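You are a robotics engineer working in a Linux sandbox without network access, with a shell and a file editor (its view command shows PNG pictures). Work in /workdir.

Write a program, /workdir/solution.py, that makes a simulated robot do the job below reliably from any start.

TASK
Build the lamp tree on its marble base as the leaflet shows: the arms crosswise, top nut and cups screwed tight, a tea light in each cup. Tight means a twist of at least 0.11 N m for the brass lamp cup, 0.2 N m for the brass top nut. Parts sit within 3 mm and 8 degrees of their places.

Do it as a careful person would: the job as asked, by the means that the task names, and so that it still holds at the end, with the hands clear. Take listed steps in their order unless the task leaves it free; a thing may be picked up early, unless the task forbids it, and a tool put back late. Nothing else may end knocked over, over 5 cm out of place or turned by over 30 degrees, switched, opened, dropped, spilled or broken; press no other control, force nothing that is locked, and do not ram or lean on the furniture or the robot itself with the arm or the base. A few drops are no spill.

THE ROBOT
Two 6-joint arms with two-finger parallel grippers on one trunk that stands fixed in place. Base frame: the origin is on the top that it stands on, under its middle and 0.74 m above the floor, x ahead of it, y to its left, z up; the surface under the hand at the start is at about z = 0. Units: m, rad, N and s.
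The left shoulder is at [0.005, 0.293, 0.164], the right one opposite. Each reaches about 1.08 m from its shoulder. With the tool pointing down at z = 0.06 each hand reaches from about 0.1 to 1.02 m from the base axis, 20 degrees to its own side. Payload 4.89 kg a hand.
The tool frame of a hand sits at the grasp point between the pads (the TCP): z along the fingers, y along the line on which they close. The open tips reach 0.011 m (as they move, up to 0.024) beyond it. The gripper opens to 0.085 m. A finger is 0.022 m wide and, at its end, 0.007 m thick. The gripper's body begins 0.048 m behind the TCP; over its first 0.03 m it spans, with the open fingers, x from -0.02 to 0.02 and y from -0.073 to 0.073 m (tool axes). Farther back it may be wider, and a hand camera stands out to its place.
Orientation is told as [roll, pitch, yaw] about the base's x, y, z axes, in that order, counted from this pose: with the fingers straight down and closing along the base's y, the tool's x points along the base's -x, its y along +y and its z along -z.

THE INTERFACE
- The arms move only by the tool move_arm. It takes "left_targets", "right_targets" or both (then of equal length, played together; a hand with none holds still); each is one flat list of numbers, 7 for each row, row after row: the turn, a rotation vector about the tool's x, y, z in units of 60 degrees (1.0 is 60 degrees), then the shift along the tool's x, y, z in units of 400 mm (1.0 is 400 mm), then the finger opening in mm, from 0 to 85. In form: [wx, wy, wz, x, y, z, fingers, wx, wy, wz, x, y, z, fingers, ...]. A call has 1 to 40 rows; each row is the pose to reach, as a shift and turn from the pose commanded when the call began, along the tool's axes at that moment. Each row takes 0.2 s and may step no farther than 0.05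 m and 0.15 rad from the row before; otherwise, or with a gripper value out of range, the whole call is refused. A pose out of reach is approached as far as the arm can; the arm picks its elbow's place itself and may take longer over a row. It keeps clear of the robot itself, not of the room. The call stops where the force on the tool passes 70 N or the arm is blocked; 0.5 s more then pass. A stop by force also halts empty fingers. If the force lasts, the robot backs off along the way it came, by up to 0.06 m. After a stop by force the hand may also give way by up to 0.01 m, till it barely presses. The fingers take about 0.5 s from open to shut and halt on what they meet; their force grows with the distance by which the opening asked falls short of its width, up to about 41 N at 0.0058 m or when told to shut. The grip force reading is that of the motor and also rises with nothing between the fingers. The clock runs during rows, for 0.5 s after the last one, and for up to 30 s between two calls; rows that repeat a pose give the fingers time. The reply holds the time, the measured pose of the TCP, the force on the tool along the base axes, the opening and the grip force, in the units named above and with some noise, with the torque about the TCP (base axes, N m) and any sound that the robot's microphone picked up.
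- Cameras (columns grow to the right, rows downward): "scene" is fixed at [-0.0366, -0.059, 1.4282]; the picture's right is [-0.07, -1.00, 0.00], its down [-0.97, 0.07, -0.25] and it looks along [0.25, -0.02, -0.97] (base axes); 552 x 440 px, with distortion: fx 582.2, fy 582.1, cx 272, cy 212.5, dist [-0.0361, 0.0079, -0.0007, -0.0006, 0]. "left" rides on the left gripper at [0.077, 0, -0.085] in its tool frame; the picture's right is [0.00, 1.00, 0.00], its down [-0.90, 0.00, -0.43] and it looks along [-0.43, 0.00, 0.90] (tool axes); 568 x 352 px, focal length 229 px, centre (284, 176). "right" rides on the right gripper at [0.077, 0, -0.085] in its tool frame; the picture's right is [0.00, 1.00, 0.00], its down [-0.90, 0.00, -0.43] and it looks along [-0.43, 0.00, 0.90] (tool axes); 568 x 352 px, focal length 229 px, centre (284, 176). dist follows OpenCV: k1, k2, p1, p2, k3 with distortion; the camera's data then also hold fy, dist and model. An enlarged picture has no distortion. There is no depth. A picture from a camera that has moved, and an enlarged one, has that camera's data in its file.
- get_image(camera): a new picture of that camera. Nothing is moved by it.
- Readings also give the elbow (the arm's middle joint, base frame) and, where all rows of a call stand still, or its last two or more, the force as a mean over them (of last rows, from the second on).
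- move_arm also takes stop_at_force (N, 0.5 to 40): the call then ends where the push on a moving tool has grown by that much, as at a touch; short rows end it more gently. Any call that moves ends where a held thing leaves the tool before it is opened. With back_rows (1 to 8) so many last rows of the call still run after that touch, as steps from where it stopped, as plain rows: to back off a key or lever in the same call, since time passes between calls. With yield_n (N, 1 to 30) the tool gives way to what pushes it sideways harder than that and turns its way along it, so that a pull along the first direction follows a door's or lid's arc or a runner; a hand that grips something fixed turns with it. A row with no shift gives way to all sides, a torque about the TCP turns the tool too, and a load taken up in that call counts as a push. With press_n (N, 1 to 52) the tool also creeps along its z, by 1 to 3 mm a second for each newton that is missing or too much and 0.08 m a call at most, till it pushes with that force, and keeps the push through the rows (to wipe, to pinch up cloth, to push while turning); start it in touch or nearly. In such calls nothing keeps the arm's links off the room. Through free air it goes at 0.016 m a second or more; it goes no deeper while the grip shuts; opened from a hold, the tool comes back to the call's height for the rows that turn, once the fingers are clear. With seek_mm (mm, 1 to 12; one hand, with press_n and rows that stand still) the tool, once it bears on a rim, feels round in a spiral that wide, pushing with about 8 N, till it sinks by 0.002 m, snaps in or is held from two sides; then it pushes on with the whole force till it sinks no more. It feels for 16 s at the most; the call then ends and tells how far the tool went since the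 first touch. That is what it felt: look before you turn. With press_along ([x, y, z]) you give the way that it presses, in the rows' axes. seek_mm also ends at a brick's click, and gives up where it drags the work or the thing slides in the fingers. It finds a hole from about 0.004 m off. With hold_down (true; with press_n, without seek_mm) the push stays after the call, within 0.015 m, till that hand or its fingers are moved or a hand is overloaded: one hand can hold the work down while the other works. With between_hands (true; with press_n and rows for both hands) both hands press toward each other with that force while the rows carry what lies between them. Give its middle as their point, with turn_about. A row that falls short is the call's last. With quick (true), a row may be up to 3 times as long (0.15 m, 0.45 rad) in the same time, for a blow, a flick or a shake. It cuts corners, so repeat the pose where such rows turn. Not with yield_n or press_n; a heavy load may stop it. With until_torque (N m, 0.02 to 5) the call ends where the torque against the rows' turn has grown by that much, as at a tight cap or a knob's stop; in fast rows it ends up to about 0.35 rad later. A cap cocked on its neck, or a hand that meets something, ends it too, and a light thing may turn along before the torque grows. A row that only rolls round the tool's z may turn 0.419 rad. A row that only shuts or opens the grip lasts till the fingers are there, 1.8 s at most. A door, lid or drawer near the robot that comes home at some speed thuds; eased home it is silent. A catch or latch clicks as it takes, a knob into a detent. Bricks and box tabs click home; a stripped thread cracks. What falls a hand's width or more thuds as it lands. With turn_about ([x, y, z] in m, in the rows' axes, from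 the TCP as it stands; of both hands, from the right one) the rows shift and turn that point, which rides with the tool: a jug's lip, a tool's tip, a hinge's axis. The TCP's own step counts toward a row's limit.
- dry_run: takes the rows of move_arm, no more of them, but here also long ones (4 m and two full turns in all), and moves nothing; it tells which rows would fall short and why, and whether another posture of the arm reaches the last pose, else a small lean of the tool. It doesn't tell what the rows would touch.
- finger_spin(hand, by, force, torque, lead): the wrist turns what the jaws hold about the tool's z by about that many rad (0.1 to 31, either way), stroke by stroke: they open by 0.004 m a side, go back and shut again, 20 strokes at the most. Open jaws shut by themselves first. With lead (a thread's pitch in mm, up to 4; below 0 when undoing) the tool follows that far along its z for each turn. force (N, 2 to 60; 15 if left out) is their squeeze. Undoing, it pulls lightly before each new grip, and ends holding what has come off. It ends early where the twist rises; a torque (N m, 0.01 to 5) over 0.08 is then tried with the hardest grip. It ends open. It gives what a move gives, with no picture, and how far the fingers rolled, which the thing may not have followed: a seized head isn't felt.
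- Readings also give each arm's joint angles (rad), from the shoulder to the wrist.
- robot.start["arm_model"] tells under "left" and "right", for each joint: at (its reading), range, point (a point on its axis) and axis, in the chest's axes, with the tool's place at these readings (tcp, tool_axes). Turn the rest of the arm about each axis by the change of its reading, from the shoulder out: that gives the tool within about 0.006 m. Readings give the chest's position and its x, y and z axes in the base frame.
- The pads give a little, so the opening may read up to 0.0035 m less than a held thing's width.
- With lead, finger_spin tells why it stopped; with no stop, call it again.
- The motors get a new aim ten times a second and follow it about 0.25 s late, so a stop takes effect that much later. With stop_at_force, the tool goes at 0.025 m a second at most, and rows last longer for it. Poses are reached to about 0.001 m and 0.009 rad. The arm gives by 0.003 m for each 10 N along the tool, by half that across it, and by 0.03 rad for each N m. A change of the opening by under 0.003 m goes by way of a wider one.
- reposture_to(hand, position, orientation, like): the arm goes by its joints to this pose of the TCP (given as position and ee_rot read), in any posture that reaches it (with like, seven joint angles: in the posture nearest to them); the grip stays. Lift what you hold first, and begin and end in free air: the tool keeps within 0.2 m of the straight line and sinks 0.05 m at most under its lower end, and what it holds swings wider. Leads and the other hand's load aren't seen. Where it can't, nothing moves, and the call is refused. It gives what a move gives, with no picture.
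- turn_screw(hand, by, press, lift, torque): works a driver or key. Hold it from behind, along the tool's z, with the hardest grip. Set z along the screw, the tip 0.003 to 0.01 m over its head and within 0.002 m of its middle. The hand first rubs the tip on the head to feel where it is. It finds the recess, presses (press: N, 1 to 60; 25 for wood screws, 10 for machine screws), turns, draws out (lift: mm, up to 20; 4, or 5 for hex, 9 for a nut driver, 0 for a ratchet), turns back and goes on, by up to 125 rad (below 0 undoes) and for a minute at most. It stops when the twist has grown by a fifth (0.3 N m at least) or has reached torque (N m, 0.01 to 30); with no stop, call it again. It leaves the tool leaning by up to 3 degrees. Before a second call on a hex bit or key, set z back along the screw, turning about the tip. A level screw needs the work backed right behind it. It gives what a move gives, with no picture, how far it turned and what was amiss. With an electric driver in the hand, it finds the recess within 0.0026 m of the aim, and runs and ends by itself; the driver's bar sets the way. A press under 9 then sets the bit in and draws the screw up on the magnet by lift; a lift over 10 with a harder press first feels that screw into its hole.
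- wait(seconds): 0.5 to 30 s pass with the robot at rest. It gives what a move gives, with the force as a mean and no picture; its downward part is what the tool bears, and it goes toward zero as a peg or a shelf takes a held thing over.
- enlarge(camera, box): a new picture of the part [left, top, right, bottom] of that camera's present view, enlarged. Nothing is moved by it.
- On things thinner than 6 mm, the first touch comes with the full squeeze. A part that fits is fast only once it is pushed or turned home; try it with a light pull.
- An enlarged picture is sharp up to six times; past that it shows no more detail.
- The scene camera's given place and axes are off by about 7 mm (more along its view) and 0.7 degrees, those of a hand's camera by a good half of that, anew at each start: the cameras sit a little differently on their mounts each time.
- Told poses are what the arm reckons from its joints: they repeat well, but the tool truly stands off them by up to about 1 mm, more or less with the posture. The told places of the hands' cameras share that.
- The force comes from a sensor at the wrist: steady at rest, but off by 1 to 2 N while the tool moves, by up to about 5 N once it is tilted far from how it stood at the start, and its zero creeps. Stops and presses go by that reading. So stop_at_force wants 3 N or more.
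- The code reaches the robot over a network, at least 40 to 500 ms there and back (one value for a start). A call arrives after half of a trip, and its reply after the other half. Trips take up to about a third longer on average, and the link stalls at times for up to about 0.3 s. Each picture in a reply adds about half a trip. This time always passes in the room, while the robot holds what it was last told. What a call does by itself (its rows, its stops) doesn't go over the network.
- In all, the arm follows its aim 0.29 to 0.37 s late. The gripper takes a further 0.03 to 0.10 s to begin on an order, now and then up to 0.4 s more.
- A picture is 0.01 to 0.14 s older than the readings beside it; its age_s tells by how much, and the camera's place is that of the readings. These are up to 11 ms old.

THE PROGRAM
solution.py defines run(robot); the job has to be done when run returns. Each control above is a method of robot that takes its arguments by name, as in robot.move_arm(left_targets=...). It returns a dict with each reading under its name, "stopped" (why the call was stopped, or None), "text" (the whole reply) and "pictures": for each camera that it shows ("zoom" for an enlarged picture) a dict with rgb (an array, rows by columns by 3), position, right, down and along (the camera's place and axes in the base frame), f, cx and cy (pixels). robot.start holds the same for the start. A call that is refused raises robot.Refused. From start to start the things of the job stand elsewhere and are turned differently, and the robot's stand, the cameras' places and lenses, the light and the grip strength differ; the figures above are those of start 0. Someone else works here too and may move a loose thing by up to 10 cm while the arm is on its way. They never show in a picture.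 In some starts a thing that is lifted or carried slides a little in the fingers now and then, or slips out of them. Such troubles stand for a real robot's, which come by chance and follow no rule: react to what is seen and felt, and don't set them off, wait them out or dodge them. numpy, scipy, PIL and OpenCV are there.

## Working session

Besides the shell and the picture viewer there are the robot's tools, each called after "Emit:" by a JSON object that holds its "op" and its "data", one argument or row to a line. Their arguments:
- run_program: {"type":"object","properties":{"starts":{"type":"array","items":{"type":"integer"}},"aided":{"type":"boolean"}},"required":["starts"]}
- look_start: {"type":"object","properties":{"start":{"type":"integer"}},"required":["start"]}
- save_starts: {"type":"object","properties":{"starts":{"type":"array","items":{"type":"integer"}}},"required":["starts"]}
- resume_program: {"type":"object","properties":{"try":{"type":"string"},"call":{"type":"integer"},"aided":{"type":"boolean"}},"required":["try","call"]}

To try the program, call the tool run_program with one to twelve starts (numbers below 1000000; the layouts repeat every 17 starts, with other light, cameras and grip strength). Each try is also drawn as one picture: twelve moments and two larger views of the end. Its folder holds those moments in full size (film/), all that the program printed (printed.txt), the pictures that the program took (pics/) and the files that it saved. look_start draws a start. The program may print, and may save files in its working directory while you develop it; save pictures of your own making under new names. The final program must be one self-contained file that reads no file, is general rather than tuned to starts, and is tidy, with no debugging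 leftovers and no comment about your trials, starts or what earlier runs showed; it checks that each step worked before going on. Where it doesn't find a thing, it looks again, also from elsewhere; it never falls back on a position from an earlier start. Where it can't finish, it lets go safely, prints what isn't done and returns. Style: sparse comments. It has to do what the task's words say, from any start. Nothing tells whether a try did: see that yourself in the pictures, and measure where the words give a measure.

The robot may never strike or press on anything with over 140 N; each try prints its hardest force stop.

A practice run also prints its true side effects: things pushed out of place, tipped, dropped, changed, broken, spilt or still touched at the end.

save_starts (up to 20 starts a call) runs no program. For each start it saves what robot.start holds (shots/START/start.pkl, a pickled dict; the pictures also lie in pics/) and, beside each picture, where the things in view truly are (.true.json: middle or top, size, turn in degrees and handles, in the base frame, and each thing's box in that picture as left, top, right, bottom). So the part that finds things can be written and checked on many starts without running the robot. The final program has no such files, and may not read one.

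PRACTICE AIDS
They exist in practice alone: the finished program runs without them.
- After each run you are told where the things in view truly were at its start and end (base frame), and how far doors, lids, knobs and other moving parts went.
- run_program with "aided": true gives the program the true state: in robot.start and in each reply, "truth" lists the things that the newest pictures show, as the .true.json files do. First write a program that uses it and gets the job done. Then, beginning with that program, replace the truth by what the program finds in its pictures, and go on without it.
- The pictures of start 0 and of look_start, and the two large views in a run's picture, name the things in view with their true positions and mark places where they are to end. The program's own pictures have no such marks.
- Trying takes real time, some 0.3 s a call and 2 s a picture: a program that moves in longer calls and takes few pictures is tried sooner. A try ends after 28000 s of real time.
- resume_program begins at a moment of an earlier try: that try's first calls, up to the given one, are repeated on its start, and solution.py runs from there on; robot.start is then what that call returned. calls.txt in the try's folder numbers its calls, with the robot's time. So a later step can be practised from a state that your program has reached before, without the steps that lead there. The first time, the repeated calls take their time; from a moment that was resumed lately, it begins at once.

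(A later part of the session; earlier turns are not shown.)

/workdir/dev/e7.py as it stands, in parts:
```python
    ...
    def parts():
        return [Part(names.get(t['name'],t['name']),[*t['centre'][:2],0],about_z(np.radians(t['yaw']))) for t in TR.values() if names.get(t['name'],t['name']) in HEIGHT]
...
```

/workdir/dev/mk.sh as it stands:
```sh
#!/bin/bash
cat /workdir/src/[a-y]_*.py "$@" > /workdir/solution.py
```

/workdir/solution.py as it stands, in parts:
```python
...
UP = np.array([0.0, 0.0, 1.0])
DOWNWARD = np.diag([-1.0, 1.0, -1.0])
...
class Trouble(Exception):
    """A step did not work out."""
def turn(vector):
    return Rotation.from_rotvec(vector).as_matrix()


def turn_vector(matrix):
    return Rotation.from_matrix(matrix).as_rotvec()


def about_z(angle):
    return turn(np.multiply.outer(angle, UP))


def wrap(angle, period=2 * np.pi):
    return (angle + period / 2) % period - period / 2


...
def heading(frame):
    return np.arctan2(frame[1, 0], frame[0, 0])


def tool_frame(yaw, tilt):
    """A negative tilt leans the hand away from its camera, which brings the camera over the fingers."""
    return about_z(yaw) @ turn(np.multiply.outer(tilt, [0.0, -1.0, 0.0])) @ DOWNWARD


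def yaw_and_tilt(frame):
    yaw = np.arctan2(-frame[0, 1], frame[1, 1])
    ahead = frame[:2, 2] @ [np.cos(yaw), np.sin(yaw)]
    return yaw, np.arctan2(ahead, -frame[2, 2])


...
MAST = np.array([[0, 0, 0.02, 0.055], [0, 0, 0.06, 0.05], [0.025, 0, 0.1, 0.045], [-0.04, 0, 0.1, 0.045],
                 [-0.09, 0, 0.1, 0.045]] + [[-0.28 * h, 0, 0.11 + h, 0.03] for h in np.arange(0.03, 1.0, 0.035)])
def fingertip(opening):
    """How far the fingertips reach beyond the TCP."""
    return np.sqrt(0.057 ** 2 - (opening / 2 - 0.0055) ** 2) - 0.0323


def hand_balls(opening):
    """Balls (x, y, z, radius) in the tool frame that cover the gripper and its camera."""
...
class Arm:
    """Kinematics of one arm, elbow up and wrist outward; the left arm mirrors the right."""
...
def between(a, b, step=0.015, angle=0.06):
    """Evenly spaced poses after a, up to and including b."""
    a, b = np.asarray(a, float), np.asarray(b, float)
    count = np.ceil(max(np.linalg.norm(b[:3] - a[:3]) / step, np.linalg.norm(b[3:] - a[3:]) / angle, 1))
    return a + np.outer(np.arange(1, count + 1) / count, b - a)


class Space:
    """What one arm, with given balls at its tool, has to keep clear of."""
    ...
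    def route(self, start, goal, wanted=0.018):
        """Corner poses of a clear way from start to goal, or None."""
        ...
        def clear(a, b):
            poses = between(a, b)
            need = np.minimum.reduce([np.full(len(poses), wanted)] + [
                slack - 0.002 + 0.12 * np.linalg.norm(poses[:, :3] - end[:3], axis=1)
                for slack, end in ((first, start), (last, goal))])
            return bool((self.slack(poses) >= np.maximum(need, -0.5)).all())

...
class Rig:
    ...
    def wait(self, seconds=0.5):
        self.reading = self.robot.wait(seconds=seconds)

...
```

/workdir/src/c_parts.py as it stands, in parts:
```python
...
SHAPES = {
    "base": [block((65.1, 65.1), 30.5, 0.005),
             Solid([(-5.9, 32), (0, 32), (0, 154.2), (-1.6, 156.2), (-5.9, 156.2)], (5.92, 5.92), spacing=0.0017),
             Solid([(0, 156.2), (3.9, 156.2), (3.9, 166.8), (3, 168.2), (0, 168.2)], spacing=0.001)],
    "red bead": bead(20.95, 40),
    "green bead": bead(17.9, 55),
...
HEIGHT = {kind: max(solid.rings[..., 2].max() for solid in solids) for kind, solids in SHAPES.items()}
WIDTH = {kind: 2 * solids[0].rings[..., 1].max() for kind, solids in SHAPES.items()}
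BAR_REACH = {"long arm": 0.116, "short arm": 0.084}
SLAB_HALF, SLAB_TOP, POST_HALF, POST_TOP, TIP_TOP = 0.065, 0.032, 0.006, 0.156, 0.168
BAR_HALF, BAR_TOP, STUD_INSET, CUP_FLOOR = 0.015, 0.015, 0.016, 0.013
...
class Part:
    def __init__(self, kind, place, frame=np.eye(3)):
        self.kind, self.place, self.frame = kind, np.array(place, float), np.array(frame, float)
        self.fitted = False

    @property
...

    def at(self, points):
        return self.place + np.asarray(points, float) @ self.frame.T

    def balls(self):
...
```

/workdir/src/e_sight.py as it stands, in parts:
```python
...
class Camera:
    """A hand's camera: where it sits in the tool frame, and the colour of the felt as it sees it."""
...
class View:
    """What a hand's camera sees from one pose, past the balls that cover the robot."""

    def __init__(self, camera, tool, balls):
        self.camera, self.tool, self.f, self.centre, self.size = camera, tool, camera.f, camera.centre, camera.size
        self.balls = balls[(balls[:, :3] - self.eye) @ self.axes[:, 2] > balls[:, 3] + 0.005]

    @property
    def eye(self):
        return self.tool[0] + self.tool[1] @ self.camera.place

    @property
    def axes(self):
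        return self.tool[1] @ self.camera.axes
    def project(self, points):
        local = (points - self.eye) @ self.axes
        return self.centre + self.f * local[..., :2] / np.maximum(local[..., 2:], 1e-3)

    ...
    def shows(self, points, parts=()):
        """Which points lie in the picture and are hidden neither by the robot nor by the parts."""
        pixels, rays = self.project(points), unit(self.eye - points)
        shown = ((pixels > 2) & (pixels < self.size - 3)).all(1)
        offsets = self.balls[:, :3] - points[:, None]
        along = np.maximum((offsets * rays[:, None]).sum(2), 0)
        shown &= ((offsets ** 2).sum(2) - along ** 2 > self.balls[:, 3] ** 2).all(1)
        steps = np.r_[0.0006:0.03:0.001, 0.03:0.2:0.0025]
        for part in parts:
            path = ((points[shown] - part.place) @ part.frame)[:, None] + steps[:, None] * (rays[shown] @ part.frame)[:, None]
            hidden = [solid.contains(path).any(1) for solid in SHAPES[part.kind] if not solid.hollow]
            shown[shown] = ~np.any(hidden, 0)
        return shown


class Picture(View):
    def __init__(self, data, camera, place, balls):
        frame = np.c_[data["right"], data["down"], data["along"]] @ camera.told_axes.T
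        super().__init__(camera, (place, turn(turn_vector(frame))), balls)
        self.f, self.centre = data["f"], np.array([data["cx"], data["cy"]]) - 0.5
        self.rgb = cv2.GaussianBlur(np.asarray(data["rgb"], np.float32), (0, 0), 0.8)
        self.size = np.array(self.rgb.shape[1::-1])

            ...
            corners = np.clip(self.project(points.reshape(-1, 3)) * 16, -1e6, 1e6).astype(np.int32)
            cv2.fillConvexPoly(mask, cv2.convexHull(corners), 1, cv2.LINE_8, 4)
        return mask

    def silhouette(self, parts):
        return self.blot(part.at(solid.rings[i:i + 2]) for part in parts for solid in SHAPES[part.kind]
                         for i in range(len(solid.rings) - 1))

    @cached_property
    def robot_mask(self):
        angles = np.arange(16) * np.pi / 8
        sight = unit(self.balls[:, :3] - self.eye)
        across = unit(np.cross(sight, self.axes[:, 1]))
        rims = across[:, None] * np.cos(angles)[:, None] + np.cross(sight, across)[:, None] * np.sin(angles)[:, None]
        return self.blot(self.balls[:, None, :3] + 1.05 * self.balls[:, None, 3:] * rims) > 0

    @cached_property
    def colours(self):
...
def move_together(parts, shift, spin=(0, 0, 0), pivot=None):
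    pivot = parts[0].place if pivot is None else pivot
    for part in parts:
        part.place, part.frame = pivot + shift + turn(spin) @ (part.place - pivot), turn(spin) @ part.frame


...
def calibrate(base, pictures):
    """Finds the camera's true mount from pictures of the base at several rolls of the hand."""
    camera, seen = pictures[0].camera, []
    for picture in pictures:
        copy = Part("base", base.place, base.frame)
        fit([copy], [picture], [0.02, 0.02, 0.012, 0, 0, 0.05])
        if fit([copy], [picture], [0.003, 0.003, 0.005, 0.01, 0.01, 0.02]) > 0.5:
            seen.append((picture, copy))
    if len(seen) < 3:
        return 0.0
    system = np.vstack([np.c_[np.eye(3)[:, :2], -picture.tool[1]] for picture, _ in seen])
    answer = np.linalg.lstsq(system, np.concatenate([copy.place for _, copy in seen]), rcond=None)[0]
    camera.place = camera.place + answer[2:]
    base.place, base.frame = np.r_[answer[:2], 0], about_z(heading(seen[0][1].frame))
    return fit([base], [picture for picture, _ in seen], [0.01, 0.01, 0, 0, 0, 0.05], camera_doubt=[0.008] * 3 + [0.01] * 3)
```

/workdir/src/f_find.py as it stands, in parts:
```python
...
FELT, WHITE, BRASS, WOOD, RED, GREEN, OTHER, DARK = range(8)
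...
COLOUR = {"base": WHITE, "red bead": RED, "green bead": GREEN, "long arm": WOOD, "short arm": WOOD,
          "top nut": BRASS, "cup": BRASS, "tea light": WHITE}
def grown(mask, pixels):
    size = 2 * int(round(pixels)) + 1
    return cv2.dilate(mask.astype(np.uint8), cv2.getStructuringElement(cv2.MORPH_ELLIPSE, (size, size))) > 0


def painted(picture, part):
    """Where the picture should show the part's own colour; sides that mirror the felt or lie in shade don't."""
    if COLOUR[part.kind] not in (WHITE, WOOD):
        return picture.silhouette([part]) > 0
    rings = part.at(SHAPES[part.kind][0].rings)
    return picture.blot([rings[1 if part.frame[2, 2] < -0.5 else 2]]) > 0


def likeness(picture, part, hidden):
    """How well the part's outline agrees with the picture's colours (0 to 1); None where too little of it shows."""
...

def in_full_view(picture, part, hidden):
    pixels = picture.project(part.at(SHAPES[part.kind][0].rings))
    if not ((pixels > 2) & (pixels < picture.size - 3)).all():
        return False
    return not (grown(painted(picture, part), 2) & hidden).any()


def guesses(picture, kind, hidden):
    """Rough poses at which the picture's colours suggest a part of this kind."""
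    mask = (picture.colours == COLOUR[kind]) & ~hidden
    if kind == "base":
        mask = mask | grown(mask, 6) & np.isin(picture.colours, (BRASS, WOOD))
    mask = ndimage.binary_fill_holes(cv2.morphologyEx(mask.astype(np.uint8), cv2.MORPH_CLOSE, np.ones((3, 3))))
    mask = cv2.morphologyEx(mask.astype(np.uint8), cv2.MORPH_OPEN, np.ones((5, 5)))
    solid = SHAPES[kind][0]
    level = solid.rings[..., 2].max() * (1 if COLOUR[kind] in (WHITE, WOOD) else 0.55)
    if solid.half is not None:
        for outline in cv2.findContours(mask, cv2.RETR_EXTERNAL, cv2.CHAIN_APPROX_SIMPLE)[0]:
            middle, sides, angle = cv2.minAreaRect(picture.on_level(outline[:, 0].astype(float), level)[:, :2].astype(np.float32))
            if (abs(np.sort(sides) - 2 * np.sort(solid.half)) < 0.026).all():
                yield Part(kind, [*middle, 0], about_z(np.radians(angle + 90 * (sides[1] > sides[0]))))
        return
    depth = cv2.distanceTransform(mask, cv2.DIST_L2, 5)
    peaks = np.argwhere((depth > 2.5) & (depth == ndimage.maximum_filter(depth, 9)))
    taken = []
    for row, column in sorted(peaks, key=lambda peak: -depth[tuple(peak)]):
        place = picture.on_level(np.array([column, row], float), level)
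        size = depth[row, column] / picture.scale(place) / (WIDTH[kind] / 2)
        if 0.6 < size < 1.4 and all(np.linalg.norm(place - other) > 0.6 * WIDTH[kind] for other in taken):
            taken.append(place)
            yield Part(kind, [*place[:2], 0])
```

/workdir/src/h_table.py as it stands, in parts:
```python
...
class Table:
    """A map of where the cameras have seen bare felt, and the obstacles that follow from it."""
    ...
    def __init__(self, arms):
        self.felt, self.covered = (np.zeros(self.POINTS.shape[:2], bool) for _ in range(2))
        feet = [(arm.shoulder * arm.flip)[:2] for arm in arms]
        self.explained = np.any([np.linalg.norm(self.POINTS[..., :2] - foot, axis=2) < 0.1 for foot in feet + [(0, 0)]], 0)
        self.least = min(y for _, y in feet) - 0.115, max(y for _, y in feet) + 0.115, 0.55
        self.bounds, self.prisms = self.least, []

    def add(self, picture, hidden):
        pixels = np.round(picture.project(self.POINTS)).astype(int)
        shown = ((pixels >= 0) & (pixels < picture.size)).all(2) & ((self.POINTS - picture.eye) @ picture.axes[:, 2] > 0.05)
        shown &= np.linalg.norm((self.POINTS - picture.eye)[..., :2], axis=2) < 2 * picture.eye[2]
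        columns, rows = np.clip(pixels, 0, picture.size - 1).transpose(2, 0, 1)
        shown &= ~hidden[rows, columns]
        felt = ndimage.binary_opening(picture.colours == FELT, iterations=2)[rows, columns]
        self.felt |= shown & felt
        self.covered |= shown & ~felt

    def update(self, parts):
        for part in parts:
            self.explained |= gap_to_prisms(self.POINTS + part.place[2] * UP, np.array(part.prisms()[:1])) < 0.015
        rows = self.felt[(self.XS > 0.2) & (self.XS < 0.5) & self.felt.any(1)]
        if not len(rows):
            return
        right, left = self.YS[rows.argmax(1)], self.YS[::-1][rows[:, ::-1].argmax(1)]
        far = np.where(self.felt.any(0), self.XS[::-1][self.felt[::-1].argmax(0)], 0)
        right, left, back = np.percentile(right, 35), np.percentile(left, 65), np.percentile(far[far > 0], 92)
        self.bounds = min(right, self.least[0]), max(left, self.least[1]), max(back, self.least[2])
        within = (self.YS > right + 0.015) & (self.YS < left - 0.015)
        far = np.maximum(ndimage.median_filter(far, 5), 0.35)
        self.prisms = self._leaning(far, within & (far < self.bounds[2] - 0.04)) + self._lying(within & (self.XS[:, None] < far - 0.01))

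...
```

```bash
cd /workdir; python3 - <<'EOF'
import re
def sub(f,a,b,n=1):
    s=open(f).read(); assert a in s,(f,a); open(f,'w').write(s.replace(a,b,n))
sub('src/c_parts.py',"        self.fitted = False\n","")
sub('src/c_parts.py',"""    def at(self, points):
        return self.place + np.asarray(points, float) @ self.frame.T
""","""    def copy(self):
        return Part(self.kind, self.place, self.frame)

    def at(self, points):
        return self.place + np.asarray(points, float) @ self.frame.T

    def surroundings(self, margin):
        points = self.at(np.vstack([solid.rings.reshape(-1, 3) for solid in SHAPES[self.kind]]))
        return points[:, None] + margin * np.array([[1, 0, 0], [0, 1, 0], [-1, 0, 0], [0, -1, 0]])
""")
sub('src/e_sight.py','''    """What a hand's camera sees from one pose, past the balls that cover the robot."""

    def __init__(self, camera, tool, balls):
        self.camera, self.tool, self.f, self.centre, self.size = camera, tool, camera.f, camera.centre, camera.size
''','''    """What a hand's camera sees from one pose, past the balls that cover the robot and past the part it holds."""

    def __init__(self, camera, tool, balls, held):
        self.camera, self.tool, self.held = camera, tool, held
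        self.f, self.centre, self.size = camera.f, camera.centre, camera.size
''')
sub('src/e_sight.py',"        for part in parts:\n            path","        for part in [*self.held, *parts]:\n            path")
sub('src/e_sight.py',"def __init__(self, data, camera, place, balls):","def __init__(self, data, camera, place, balls, held):")
sub('src/e_sight.py',"(place, turn(turn_vector(frame))), balls)","(place, turn(turn_vector(frame))), balls, held)")
sub('src/e_sight.py','''    @cached_property
    def colours(self):''','''    def hidden(self, parts=()):
        """A mask of what the robot, its load and the parts cover."""
        return self.robot_mask | grown(self.silhouette([*self.held, *parts]), 2)

    @cached_property
    def colours(self):''')
sub('src/e_sight.py','copy = Part("base", base.place, base.frame)','copy = base.copy()')
sub('src/f_find.py','''    mask = (picture.colours == COLOUR[kind]) & ~hidden
    if kind == "base":
        mask = mask | grown(mask, 6) & np.isin(picture.colours, (BRASS, WOOD))
''','''    mask = (picture.colours == COLOUR[kind]) & ~hidden
''')
sub('src/f_find.py','''def in_full_view(''','''def bare_share(picture, part, hidden):
    """How much felt shows where the part should be."""
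    core = ndimage.binary_erosion(painted(picture, part))
    shown = core & ~hidden
    return (picture.colours[shown] == FELT).sum() / max(shown.sum(), 0.3 * core.sum(), 60)


def in_full_view(''')
open('src/f_find.py','a').write('''

def slab_guess(picture, hidden):
    """The base at the place where a square of its size holds most white and is best ringed by felt; or None."""
    cell = 0.003
    steps, near = np.arange(-150, 151) * cell, np.arange(-38, 39) * cell
    points = np.dstack(np.broadcast_arrays(picture.eye[0] + steps[:, None], picture.eye[1] + steps, SLAB_TOP))
    pixels = np.clip(picture.project(points), -9, 9999).astype(np.float32)
    evidence = ((picture.colours == WHITE).astype(np.float32) - (picture.colours == FELT)) * ~hidden
    evidence = cv2.remap(evidence, pixels[..., 0], pixels[..., 1], cv2.INTER_LINEAR)
    yaws, merits = np.arange(0, np.pi / 2, 0.06), []
    for c, s in zip(np.cos(yaws), np.sin(yaws)):
        out = np.maximum(abs(c * near[:, None] + s * near), abs(c * near - s * near[:, None])) - SLAB_HALF
        inside, ring = out < 0, (out > 0) & (out < 0.015)
        whiteness = cv2.filter2D(evidence, -1, inside / inside.sum(), borderType=cv2.BORDER_CONSTANT)
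        frame = cv2.filter2D(evidence, -1, ring / -ring.sum(), borderType=cv2.BORDER_CONSTANT)
        merits.append(np.maximum(whiteness, 0) * np.maximum(frame, 0))
    yaw, row, column = np.unravel_index(np.argmax(merits), np.shape(merits))
    return Part("base", [*points[row, column, :2], 0], about_z(yaws[yaw])) if np.max(merits) > 0.12 else None
''')
sub('src/h_table.py','def add(self, picture, hidden):\n','def add(self, picture):\n')
sub('src/h_table.py','~hidden[rows, columns]','~picture.hidden()[rows, columns]')
sub('src/h_table.py','self.POINTS + part.place[2] * UP, np.array(part.prisms()[:1])) < 0.015','self.POINTS + (part.place[2] + 0.005) * UP, np.array(part.prisms()[:1])) < 0.015')
EOF
cat > src/g_rig.py <<'EOF'


# ---------------------------------------------------------------- moving, feeling and looking

HANDS = ("left", "right")
OTHER_HAND = {"left": "right", "right": "left"}
WIDE_OPEN = 0.085
STILL = (np.zeros(3), np.zeros(3))


class Load:
    """A held part, with its pose in the tool frame."""

    def __init__(self, part, hold, tool):
        self.kind, self.hold = part.kind, hold
        self.note(part, tool)

    def note(self, part, tool):
        self.inside = Part(self.kind, tool[1].T @ (part.place - tool[0]), tool[1].T @ part.frame)

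    def part(self, tool):
        return Part(self.kind, tool[0] + tool[1] @ self.inside.place, tool[1] @ self.inside.frame)

    def tool_for(self, place, yaw):
        """The tool's place and frame that stand the part upright there."""
        frame = about_z(yaw) @ self.inside.frame.T
        return place - frame @ self.inside.place, frame

    def balls(self):
        balls = self.inside.balls()
        return np.c_[self.inside.at(balls[:, :3]), balls[:, 3]]


class Hand:
    """One hand's controls in terms of poses."""

    def __init__(self, rig, name):
        self.rig, self.name, self.arm = rig, name, Arm(name, rig.reading)
        self.camera = Camera(rig.reading["pictures"][name], self.tool)
        self.asked, self.load = WIDE_OPEN, None

    @property
    def other(self):
        return self.rig.hands[OTHER_HAND[self.name]]

    def read(self, what):
        return np.array(self.rig.reading[f"{self.name}_{what}"])

    @property
    def tool(self):
        return self.read("position"), Rotation.from_euler("xyz", self.read("ee_rot")).as_matrix() @ DOWNWARD

    @property
    def pose(self):
        place, frame = self.tool
        return np.r_[place, yaw_and_tilt(frame)]

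    @property
    def width(self):
        return float(self.read("grip_width"))

    def grips(self, kind):
        return -0.004 < self.width - WIDTH[kind] < 0.002

    def balls(self):
        return self.arm.balls(*self.tool, self.width, np.delete(self.read("joint angles"), 2))

    def send(self, steps, **options):
        """Plays rows of (turn, shift) in the tool's axes; tells why they stopped, or None."""
        rows = [[*np.divide(spin, np.pi / 3), *np.divide(shift, 0.4), 1000 * self.asked] for spin, shift in steps]
        stopped = self.rig.move({self.name + "_targets": np.ravel(rows).tolist(), **options})
        if self.load and not self.grips(self.load.kind):
            raise Trouble(f"the {self.load.kind} slipped out of the fingers")
        return stopped

    def go(self, goal, swing):
        """Moves straight to a pose, swinging the yaw about that far."""
        for _ in range(8):
            now, (place, frame) = self.pose, self.tool
            swing += wrap(goal[3] - now[3] - swing)
            poses = between(now, np.r_[goal[:3], now[3] + swing, goal[4]], 0.04, 0.12)
            if self.send([(turn_vector(frame.T @ tool_frame(*p[3:])), frame.T @ (p[:3] - place)) for p in poses[:22]]):
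                raise Trouble(f"the {self.name} arm was stopped on its way")
            swing -= poses[:22][-1, 3] - now[3]
            miss = self.pose - goal
            if len(poses) <= 22 and np.linalg.norm(miss[:3]) < 0.004 and np.abs(wrap(miss[3:])).max() < 0.03:
                return
        raise Trouble(f"the {self.name} arm did not get to its place")

    def shift(self, offset, spin=(0, 0, 0), step=0.02, **options):
        """Shifts and turns the tool, both given in the base frame."""
        frame = self.tool[1]
        count = int(np.clip(np.ceil(max(np.linalg.norm(offset) / step, np.linalg.norm(spin) / 0.12)), 1, 40))
        return self.send([(s * frame.T @ spin, s * frame.T @ offset) for s in np.arange(1, count + 1) / count], **options)

    def align(self, place, frame):
        """A short, exact move."""
        for _ in range(3):
            self.rig.settle()
            now, facing = self.tool
            spin = turn_vector(frame @ facing.T)
            if np.linalg.norm(place - now) < 0.0002 and np.linalg.norm(spin) < 0.004:
                return
            if self.shift(place - now, spin):
                raise Trouble(f"the {self.name} arm was stopped on its way")

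    def twist(self, angle, axis, lead=0.0, step=0.14, **options):
        """Turns the tool clockwise round an upright axis, sinking by lead for each turn; at most 3 rad."""
        place, frame = self.tool
        angles = np.linspace(0, angle, int(np.clip(np.ceil(abs(angle) / step), 1, 40)) + 1)[1:]
        shifts = [axis + about_z(-a) @ (place - axis) - lead * a / (2 * np.pi) * UP - place for a in angles]
        return self.send([(-a * frame[2], frame.T @ shift) for a, shift in zip(angles, shifts)], **options)

    def roll(self, angle):
        angles = np.linspace(0, angle, int(abs(angle) / 0.4) + 2)[1:]
        if self.send([(a * UP, np.zeros(3)) for a in angles]):
            raise Trouble(f"the {self.name} arm was stopped on its way")

    def grip(self, opening):
        if opening != self.asked:
            self.asked = opening
            self.send([STILL])

    def force(self):
        self.rig.settle()
        return self.read("ft_force")

    def torque(self):
        """The torque against a clockwise turn."""
        self.rig.settle()
        return self.read("ft_torque")[2]

    def view(self, pose):
        tool = pose[:3], tool_frame(*pose[3:])
        balls = np.vstack([self.arm.balls(*tool, self.width), self.other.balls(), MAST])
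        return View(self.camera, tool, balls, [self.load.part(tool)] if self.load else [])

    def picture(self, points=None):
        """A picture; with points, enlarged to hold them."""
        self.rig.settle()
        if points is None:
            data = self.rig.robot.get_image(camera=self.name)["pictures"][self.name]
        else:
            view = View(self.camera, self.tool, MAST, [])
            pixels = np.clip(view.project(np.reshape(points, (-1, 3))), 0, view.size)
            half = view.size / 2 * np.clip(((np.ptp(pixels, axis=0) + 6) / view.size).max(), 1 / 6, 1)
            middle = np.clip((pixels.min(0) + pixels.max(0)) / 2, half, view.size - half)
            box = np.round(np.r_[middle - half, middle + half]).astype(int).tolist()
            data = self.rig.robot.enlarge(camera=self.name, box=box)["pictures"]["zoom"]
        balls = np.vstack([self.balls(), self.other.balls(), MAST])
        return Picture(data, self.camera, self.tool[0], balls, [self.load.part(self.tool)] if self.load else [])


class Rig:
    """The robot with its newest readings."""

    def __init__(self, robot):
        self.robot, self.reading, self.settled = robot, robot.start, True
        self.hands = {name: Hand(self, name) for name in HANDS}

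    def move(self, arguments):
        try:
            self.reading, self.settled = self.robot.move_arm(**arguments), False
        except self.robot.Refused as refusal:
            raise Trouble(f"a move was refused ({refusal})") from refusal
        return self.reading["stopped"]

    def settle(self):
        if not self.settled:
            self.reading, self.settled = self.robot.wait(seconds=0.5), True
EOF
cat > src/i_scene.py <<'EOF'


# ---------------------------------------------------------------- what is where

COUNT = {"red bead": 1, "long arm": 1, "green bead": 1, "short arm": 1, "top nut": 1, "cup": 4, "tea light": 4}
CONVINCING = 0.55


def match(picture, part, doubt, covers):
    """Fits a part that lies on its own; tells how well edges and colours then agree with it (0 to 1)."""
    support = fit([part], [picture], doubt, covers)
    return (likeness(picture, part, picture.hidden(covers)) or 0) * np.sqrt(support)


class Scene:
    """The tree, base first, and the loose parts, as last seen."""

    def __init__(self, arms):
        self.table, self.tree, self.loose = Table(arms), [], []
        self.tree_lost, self.last_seen = True, {}

    def lying(self, kind):
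        return [part for part in self.loose if part.kind == kind]

    def missing(self):
        present = [part.kind for part in self.tree + self.loose]
        return [kind for kind, count in COUNT.items() if present.count(kind) < count]

    def forget(self, part):
        self.loose.remove(part)
        self.last_seen[part.kind] = part.place

    def look(self, hand, for_loose=True):
        """Brings all that the hand's camera shows up to date; returns the picture."""
        picture = hand.picture()
        self.table.add(picture)
        if self.tree_lost or bare_share(picture, self.tree[0], picture.hidden(self.tree[1:])) > 0.04:
            self._find_tree(hand, picture)
        hidden = picture.hidden(self.tree)
        for part in [part for part in self.loose if bare_share(picture, part, hidden) > 0.3]:
            self.forget(part)
        for kind in self.missing() * for_loose:
            self._find_loose(hand, picture, kind)
        self.table.update(self.tree + self.loose)
        return picture

    def _find_tree(self, hand, picture):
        self.tree_lost = True
        guess = slab_guess(picture, picture.hidden())
        if guess is None:
            return
        zoom, trials = hand.picture(guess.surroundings(0.03)), []
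        for quarters in range(4 if len(self.tree) > 2 else 1):
            tree = [part.copy() for part in self.tree or [guess]]
            spin = wrap(heading(guess.frame) - heading(tree[0].frame), np.pi / 2) + quarters * np.pi / 2
            move_together(tree, guess.place - tree[0].place, spin * UP)
            support = fit(tree, [zoom], [0.014, 0.014, 0, 0, 0, 0.07])
            trials.append(((likeness(zoom, tree[0], zoom.hidden(tree[1:])) or 0) * np.sqrt(support) - 0.01 * abs(spin), tree))
        merit, tree = max(trials, key=lambda trial: trial[0])
        if merit > 0.4:
            self.tree, self.tree_lost = self.tree or tree, False
            for part, found in zip(self.tree, tree):
                part.place, part.frame = found.place, found.frame

    def _find_loose(self, hand, picture, kind):
        hidden, found = picture.hidden(self.tree + self.loose), []
        room = COUNT[kind] - [part.kind for part in self.tree + self.loose + picture.held].count(kind)
        for part in guesses(picture, kind, hidden) if room else ():
            if not in_full_view(picture, part, hidden) or (likeness(picture, part, hidden) or 0) < 0.3:
                continue
            zoom = hand.picture(part.surroundings(0.02))
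            found.append((match(zoom, part, [0.012, 0.012, 0.002, 0, 0, 0.06], self.tree + self.loose), part))
            part.place[2] = 0
        found.sort(key=lambda entry: -entry[0])
        self.loose += [part for merit, part in found[:room] if merit > CONVINCING]

    def refine(self, hand, part):
        """Measures a loose part from close by; forgets it if it isn't there."""
        others = [other for other in self.tree + self.loose if other is not part]
        zoom = hand.picture(part.surroundings(0.014))
        match(zoom, part, [0.008, 0.008, 0.004, 0, 0, 0.04], others)
        part.place = zoom.eye + (part.place - zoom.eye) * zoom.eye[2] / (zoom.eye[2] - part.place[2])
        if match(zoom, part, [0.001, 0.001, 0, 0, 0, 0.01], others) < CONVINCING:
            self.forget(part)
        return part in self.loose
EOF
cat > src/j_hold.py <<'EOF'


# ---------------------------------------------------------------- holds and seats

class Hold:
    """How the fingers take an upright part: they touch it at a height, at some depth behind their tips."""

    def __init__(self, kind, height, depth, tilt=0.0, along=0.0, aside=0.0):
        self.kind, self.tilt = kind, tilt
        self.touch = np.array([along, 0, height])
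        self.foot = tool_frame(0.0, tilt) @ [aside, 0, fingertip(WIDTH[kind]) - depth] - self.touch

    def poses(self, place, yaws):
        """The hand's poses for the part with its foot at that place."""
        return np.c_[place - about_z(yaws) @ self.foot, yaws, np.full(len(yaws), self.tilt)]

    def pose(self, place, yaw):
        return self.poses(place, [yaw])[0]


# The beads and the long arm are held so that the post passes beside the hand.
FITTING_HOLD = {hold.kind: hold for hold in (
    Hold("red bead", 0.02, 0.0085, tilt=-0.95), Hold("green bead", 0.0275, 0.0135, tilt=-0.69),
    Hold("long arm", 0.008, 0.0057, along=-0.045), Hold("short arm", 0.008, 0.0057),
    Hold("top nut", 0.008, 0.005), Hold("cup", 0.017, 0.009), Hold("tea light", 0.0145, 0.004))}


def shifting_holds(kind):
    """Holds that serve to bring a part to a better place, the most upright first."""
    height = {"red bead": 0.02, "green bead": 0.0275, "cup": 0.017, "tea light": 0.012}.get(kind, 0.011)
    for tilt, along in product((0, -0.3, 0.3, -0.6, 0.6, -0.9, 0.9), (0, -0.045, 0.045) if kind in BAR_REACH else (0,)):
        depth = min(0.012, (height - 0.003 - 0.007 * abs(np.sin(tilt))) / np.cos(tilt))
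        yield Hold(kind, height, depth, tilt, along, 0.004 * np.sign(tilt))


Thread = namedtuple("Thread", "pitch length torque")
THREAD = {"top nut": Thread(0.00125, 0.0075, 0.3), "cup": Thread(0.001, 0.0035, 0.17)}
ALL_YAWS = np.arange(-np.pi, np.pi, np.pi / 24)


class Seat:
    """Where a part belongs: on which guide (the post, a stud or a cup), and how deep below that guide's top."""

    def __init__(self, kind, guide, height, depth, along=0.0, yaws=None):
        self.kind, self.guide, self.height, self.depth, self.along, self.turns = kind, guide, height, depth, along, yaws
        self.part = None

    @property
    def place(self):
        return np.r_[self.guide.at([self.along, 0, 0])[:2], self.height]

    @property
    def entry(self):
        return self.place + self.depth * UP

    @property
    def yaws(self):
        return ALL_YAWS if self.turns is None else heading(self.guide.frame) + np.array(self.turns)

    def ring(self, radius):
        """Points round the guide's top."""
        rim = about_z(np.arange(8) * np.pi / 4) @ [radius, 0, 0]
        return np.vstack([self.entry + rim + 0.001 * UP, self.entry + rim - 0.007 * UP])


def on_post(kind, base, quarter=0):
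    height = {"red bead": 0.032, "long arm": 0.072, "green bead": 0.087, "short arm": 0.142, "top nut": 0.157}[kind]
    turns = np.pi / 2 * quarter + np.array([0, np.pi]) if kind in BAR_REACH else None
    return Seat(kind, base, height, TIP_TOP - height, yaws=turns)


def on_stud(arm, side):
    return Seat("cup", arm, arm.place[2] + BAR_TOP, HEIGHT[arm.kind] - BAR_TOP, side * (BAR_REACH[arm.kind] - STUD_INSET))


def in_cup(cup):
    return Seat("tea light", cup, cup.place[2] + CUP_FLOOR, HEIGHT["cup"] - CUP_FLOOR)


def longest_run(good):
    """The first index and the length of the longest run of True in a ring."""
    lengths = [np.argmin(np.r_[np.roll(good, -first), False]) for first in range(len(good))]
    return int(np.argmax(lengths)), max(lengths)
EOF
cat > src/k_move.py <<'EOF'


# ---------------------------------------------------------------- getting about and searching

CRUISE = 0.265


class Mover:
    """Moves one hand at a time while the other rests aloft."""

    def __init__(self, robot):
        self.rig = Rig(robot)
        self.hands = list(self.rig.hands.values())
        self.scene = Scene([hand.arm for hand in self.hands])
        self.rests = {hand: self.rest_pose(hand) for hand in self.hands}

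    def rest_pose(self, hand):
        table = self.scene.table
        poses = np.array([[0.33, -y * hand.arm.flip[1], 0.55, 0, 0] for y in np.arange(0.48, 0.2, -0.02)])
        slack = Space(hand.arm, hand_balls(WIDE_OPEN), table.prisms, MAST, table.bounds).slack(poses)
        return poses[np.argmax(np.minimum(slack, 0.025))]

    def space(self, hand, tool_balls, parts, other_balls=None):
        """The room among those parts; unless told otherwise, the other arm is taken to be at rest."""
        if other_balls is None:
            rest = self.rests[hand.other]
            other_balls = hand.other.arm.balls(rest[:3], tool_frame(*rest[3:]), WIDE_OPEN)
        table = self.scene.table
        prisms = table.prisms + [prism for part in parts for prism in part.prisms()]
        return Space(hand.arm, tool_balls, prisms, np.vstack([MAST, other_balls]), table.bounds)

    def present_space(self, hand, other_balls=None):
        tool_balls = np.vstack([hand_balls(hand.width)] + ([hand.load.balls()] if hand.load else []))
        return self.space(hand, tool_balls, self.scene.tree + self.scene.loose, other_balls)

    def raised(self, hand, pose):
        """The pose lifted toward the cruising height as far as there is room."""
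        poses = np.vstack([pose, between(pose, np.r_[pose[:2], max(pose[2], CRUISE), pose[3:]])])
        slack = self.present_space(hand).slack(poses)
        return poses[np.logical_and.accumulate(slack >= min(0.008, slack[0] - 0.002))][-1]

    def _move(self, hand, goal):
        """Long ways lead over the top of the tree, wherever it may stand by then."""
        far = np.linalg.norm(goal[:2] - hand.pose[:2]) > 0.13 or abs(wrap(goal[3] - hand.pose[3])) > 0.8
        for aim in [self.raised(hand, hand.pose), self.raised(hand, goal)] * int(far) + [goal]:
            last = hand.pose
            if np.abs(wrap(aim - last)).max() < 0.004:
                continue
            corners = self.present_space(hand, hand.other.balls()).route(last, aim)
            if corners is None:
                raise Trouble(f"the {hand.name} arm has no clear way")
            for corner in corners:
                hand.go(corner, corner[3] - last[3])
                last = corner

    def rest(self, hand):
        if np.linalg.norm(hand.pose[:3] - self.rests[hand][:3]) > 0.01:
            self._move(hand, self.rests[hand])

    def travel(self, hand, goal):
        self.rest(hand.other)
        self._move(hand, goal)

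    def viewpoint(self, hand, poses, points, covers=()):
        """Among the free poses, the first that shows the points about as well as any; or None."""
        best, most = None, 0.4
        for pose in poses[self.present_space(hand).slack(poses) > 0.01]:
            share = hand.view(pose).shows(points, covers).mean()
            if share > most + 0.1:
                best, most = pose, share
            if most > 0.9:
                break
        return best

    def search(self, found, near=None, views=12, for_loose=True):
        """Looks from one place after another, wherever most is still unseen, until found() holds."""
        if found():
            return True
        right, left, back = self.scene.table.bounds
        spots = np.array(list(product(np.arange(0.08, back, 0.04), np.arange(right + 0.02, left, 0.04), [0.02])))
        unseen = np.ones(len(spots)) if near is None else 0.05 + np.exp(-((spots - near) ** 2).sum(1) / 0.15 ** 2)
        poses = np.array(list(product((0.22, 0.33, 0.44), np.arange(right + 0.1, left - 0.1, 0.13), [0.38], (0, -1.7, 1.7), [-0.3])))
        options = []
        for hand in [hand for hand in self.hands if not hand.other.load]:
            for pose in poses[self.present_space(hand).slack(poses) > 0.02]:
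                view = hand.view(pose)
                options.append((hand, pose, view.shows(spots) & (np.linalg.norm((spots - view.eye)[:, :2], axis=1) < 0.3)))
        for _ in range(min(views, len(options))):
            gains = [(unseen @ shown) / (1 + np.linalg.norm(hand.pose[:3] - pose[:3])) for hand, pose, shown in options]
            hand, pose, shown = options.pop(int(np.argmax(gains)))
            self.travel(hand, pose)
            self.scene.look(hand, for_loose)
            unseen[shown] *= 0.2
            if found():
                return True
        return False

    def find_tree(self, for_loose=True):
        near = self.scene.tree[0].place if self.scene.tree else None
        if not self.search(lambda: not self.scene.tree_lost, near, for_loose=for_loose):
            raise Trouble("the marble base was not found")

    def overlook(self, hand, for_loose):
        self.travel(hand, np.array([0.33, -0.25 * hand.arm.flip[1], 0.42, 0, -0.3]))
        self.scene.look(hand, for_loose)

    def calibrate(self, hand):
        offsets = sorted(product(np.arange(-0.15, 0.16, 0.05), np.arange(-0.15, 0.16, 0.05), (0, 0.4, -0.4)),
                         key=lambda offset: np.hypot(*offset[:2]) + 0.1 * abs(offset[2]))
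        for attempt in range(4):
            self.find_tree(for_loose=False)
            base, pictures = self.scene.tree[0], []
            mount = hand.camera.place, hand.camera.axes
            for yaw in (-2, 0, 2):
                poses = np.array([[*base.place[:2] + (x, y), 0.27 + 0.02 * attempt, yaw + swing, 0] for x, y, swing in offsets])
                pose = self.viewpoint(hand, poses, base.at(SHAPES["base"][0].rings[2]) + 0.003 * UP)
                if pose is not None:
                    self.travel(hand, pose)
                    pictures.append(hand.picture(base.surroundings(0.02)))
            if pictures and calibrate(base, pictures) > 0.7:
                return
            hand.camera.place, hand.camera.axes = mount
            self.scene.tree_lost = True
        raise Trouble(f"the {hand.name} camera could not be calibrated")

    def survey(self):
        """Finds the base, calibrates both cameras on it, then maps the table and the parts."""
        first = max(self.hands, key=lambda hand: -hand.pose[1] * hand.arm.flip[1])
        for hand in (first.other, first):
            hand.grip(WIDE_OPEN)
            self.overlook(hand, for_loose=False)
        self.rests = {hand: self.rest_pose(hand) for hand in self.hands}
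        self.calibrate(first)
        self.calibrate(first.other)
        self.scene.table.clear()
        for hand in (first.other, first):
            self.overlook(hand, for_loose=True)
        self.search(lambda: not self.scene.missing(), views=6)
        self.rests = {hand: self.rest_pose(hand) for hand in self.hands}
EOF
python3 - <<'EOF'
def sub(f,a,b,n=1):
    s=open(f).read(); assert a in s,(f,a); open(f,'w').write(s.replace(a,b,n))
sub('/workdir/src/h_table.py',"        self.felt, self.covered = (np.zeros(self.POINTS.shape[:2], bool) for _ in range(2))\n","        self.clear()\n")
sub('/workdir/src/h_table.py',"    def add(self, picture):","""    def clear(self):
        self.felt, self.covered = (np.zeros(self.POINTS.shape[:2], bool) for _ in range(2))

    def add(self, picture):""")
EOF
cat > dev/dbg.py <<'EOF'


# ======== dev only
import pickle,time,traceback
np.set_printoptions(precision=4,suppress=True,linewidth=200)
NAMES={'marble lamp base':'base','long lamp arm':'long arm','short lamp arm':'short arm','brass top nut':'top nut','brass lamp cup':'cup'}
class D: truth=[]; log=[]; rig=None; calls=0; pics=0; verbose=False; scene=None; npic=0; keep=True
def P(*a): print(f"[{D.rig.reading['clock'] if D.rig else 0:6.1f} c{D.calls} p{D.npic}]",*a)
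def true_near(part):
    T=[t for t in D.truth if NAMES.get(t['name'],t['name'])==part.kind]
    if not T: return 'no truth'
    c=part.at([0,0,HEIGHT[part.kind]/2]); t=min(T,key=lambda t:np.linalg.norm(t['centre']-c))
    y=f" dyaw {np.degrees(wrap(heading(part.frame)-np.radians(t['yaw']),np.pi/2)):.1f}" if part.kind in('base','long arm','short arm') else ''
    return f"err {np.round((c-t['centre'])*1000,1)} tilt {t['tilt']}/{np.degrees(np.arccos(min(1,part.frame[2,2]))):.1f}{y}"
class Spy:
    def __init__(s,r): s._r=r; s.start=r.start; s.Refused=r.Refused
    def __getattr__(s,k):
        f=getattr(s._r,k)
        def g(**kw):
            r=f(**kw); D.calls+=1
            if r.get('pictures'):
                D.npic+=1
                if 'truth' in r: D.truth=r['truth']
            if k=='move_arm':
                h='left' if 'left_targets' in kw else 'right'
                ex=[l for l in r['text'].split('\n') if not l.startswith(('left','right','chest','clock','stops so')) and l.strip()]
                if D.verbose or r['stopped'] or any('sound' in l.lower() or 'hear' in l.lower() for l in ex):
                    P('   mv',h,len(kw[h+'_targets'])//7,{a:b for a,b in kw.items() if 'targets' not in a},r[h+'_position'],r[h+'_ee_rot'],'F',r[h+'_ft_force'],'T',r[h+'_ft_torque'],'w',r[h+'_grip_width'],r[h+'_grasp_force'],'|',r['stopped'],'|',' / '.join(ex)[:200])
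            elif k=='wait' and D.verbose:
                h=D.verbose
                P('   wt',r[h+'_position'],r[h+'_ee_rot'],'F',r[h+'_ft_force'],'T',r[h+'_ft_torque'],'w',r[h+'_grip_width'],r[h+'_grasp_force'])
            return r
        return g
_Rig_init=Rig.__init__
def _ri(s,robot): _Rig_init(s,robot); D.rig=s
Rig.__init__=_ri
_Pic_init=Picture.__init__
def _pi(s,data,camera,place,balls,held):
    _Pic_init(s,data,camera,place,balls,held); s.n=D.npic
    if D.keep: D.log.append(dict(n=D.npic,data={k:(cv2.imencode('.png',v)[1] if k=='rgb' else v) for k,v in data.items()},cam=dict(camera.__dict__),place=place,balls=balls,held=[(p.kind,p.place,p.frame) for p in held],truth=D.truth,
        tree=[(p.kind,p.place.copy(),p.frame.copy()) for p in (D.scene.tree if D.scene else [])],loose=[(p.kind,p.place.copy(),p.frame.copy()) for p in (D.scene.loose if D.scene else [])],fits=[]))
Picture.__init__=_pi
_Scene_init=Scene.__init__
def _si(s,a): _Scene_init(s,a); D.scene=s
Scene.__init__=_si
_fit=fit
def fit(parts,pictures,doubt,covers=(),axes=np.eye(3),pivot=None,camera_doubt=(0,)*6):
    before=[(p.kind,p.place.copy(),p.frame.copy()) for p in parts]; t=time.process_time()
    r=_fit(parts,pictures,doubt,covers,axes,pivot,camera_doubt)
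    if D.keep: D.log[-1]['fits'].append(dict(before=before,after=[(p.kind,p.place.copy(),p.frame.copy()) for p in parts],pics=[p.n for p in pictures],doubt=doubt,covers=[(p.kind,p.place.copy(),p.frame.copy()) for p in covers],axes=axes,pivot=pivot,support=r))
    P(f"  fit {parts[0].kind}x{len(parts)} pics{[p.n for p in pictures]} sup {r:.2f} at {parts[0].place} moved {np.round((parts[0].place-before[0][1])*1000,1)}",true_near(parts[0]),f'{time.process_time()-t:.1f}s')
    return r
_match=match
def match(picture,part,doubt,covers):
    r=_match(picture,part,doubt,covers); P(f'    match {part.kind} {r:.2f}'); return r
_forget=Scene.forget
def _fg(s,part): P('  forget',part.kind,part.place,true_near(part)); _forget(s,part)
Scene.forget=_fg
def trace(cls,name,res=False):
    f=getattr(cls,name)
    def show(a): return a.name if isinstance(a,Hand) else f'{a.kind}@{a.place}' if isinstance(a,(Part,Seat)) else f'hold{a.tilt}' if isinstance(a,Hold) else [show(x) for x in a] if isinstance(a,(tuple,list)) else '' if callable(a) else np.round(a,3) if isinstance(a,float) else a
    def g(s,*a,**k):
        P(name,*[show(x) for x in a]); r=f(s,*a,**k)
        if res: P('  ->',name,show(r))
        return r
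    setattr(cls,name,g)
def finish():
    pickle.dump(dict(log=D.log,table=(D.scene.table.felt,D.scene.table.covered,D.scene.table.prisms,D.scene.table.bounds)),open('log.pkl','wb'))
    P('cpu',time.process_time())
EOF
cat > dev/r1.py <<'EOF'
for n in ('overlook','calibrate','search','travel'): trace(Mover,n)
def run(robot):
    m=Mover(Spy(robot))
    try: m.survey()
    except Exception: traceback.print_exc(); print(traceback.format_exc())
    P('missing',m.scene.missing(),m.scene.table.bounds,len(m.scene.table.prisms),[m.rests[h] for h in m.hands])
    finish()
EOF
dev/mk.sh dev/dbg.py dev/r1.py; python3 -c "
import solution"
```

```text
(no output)
```

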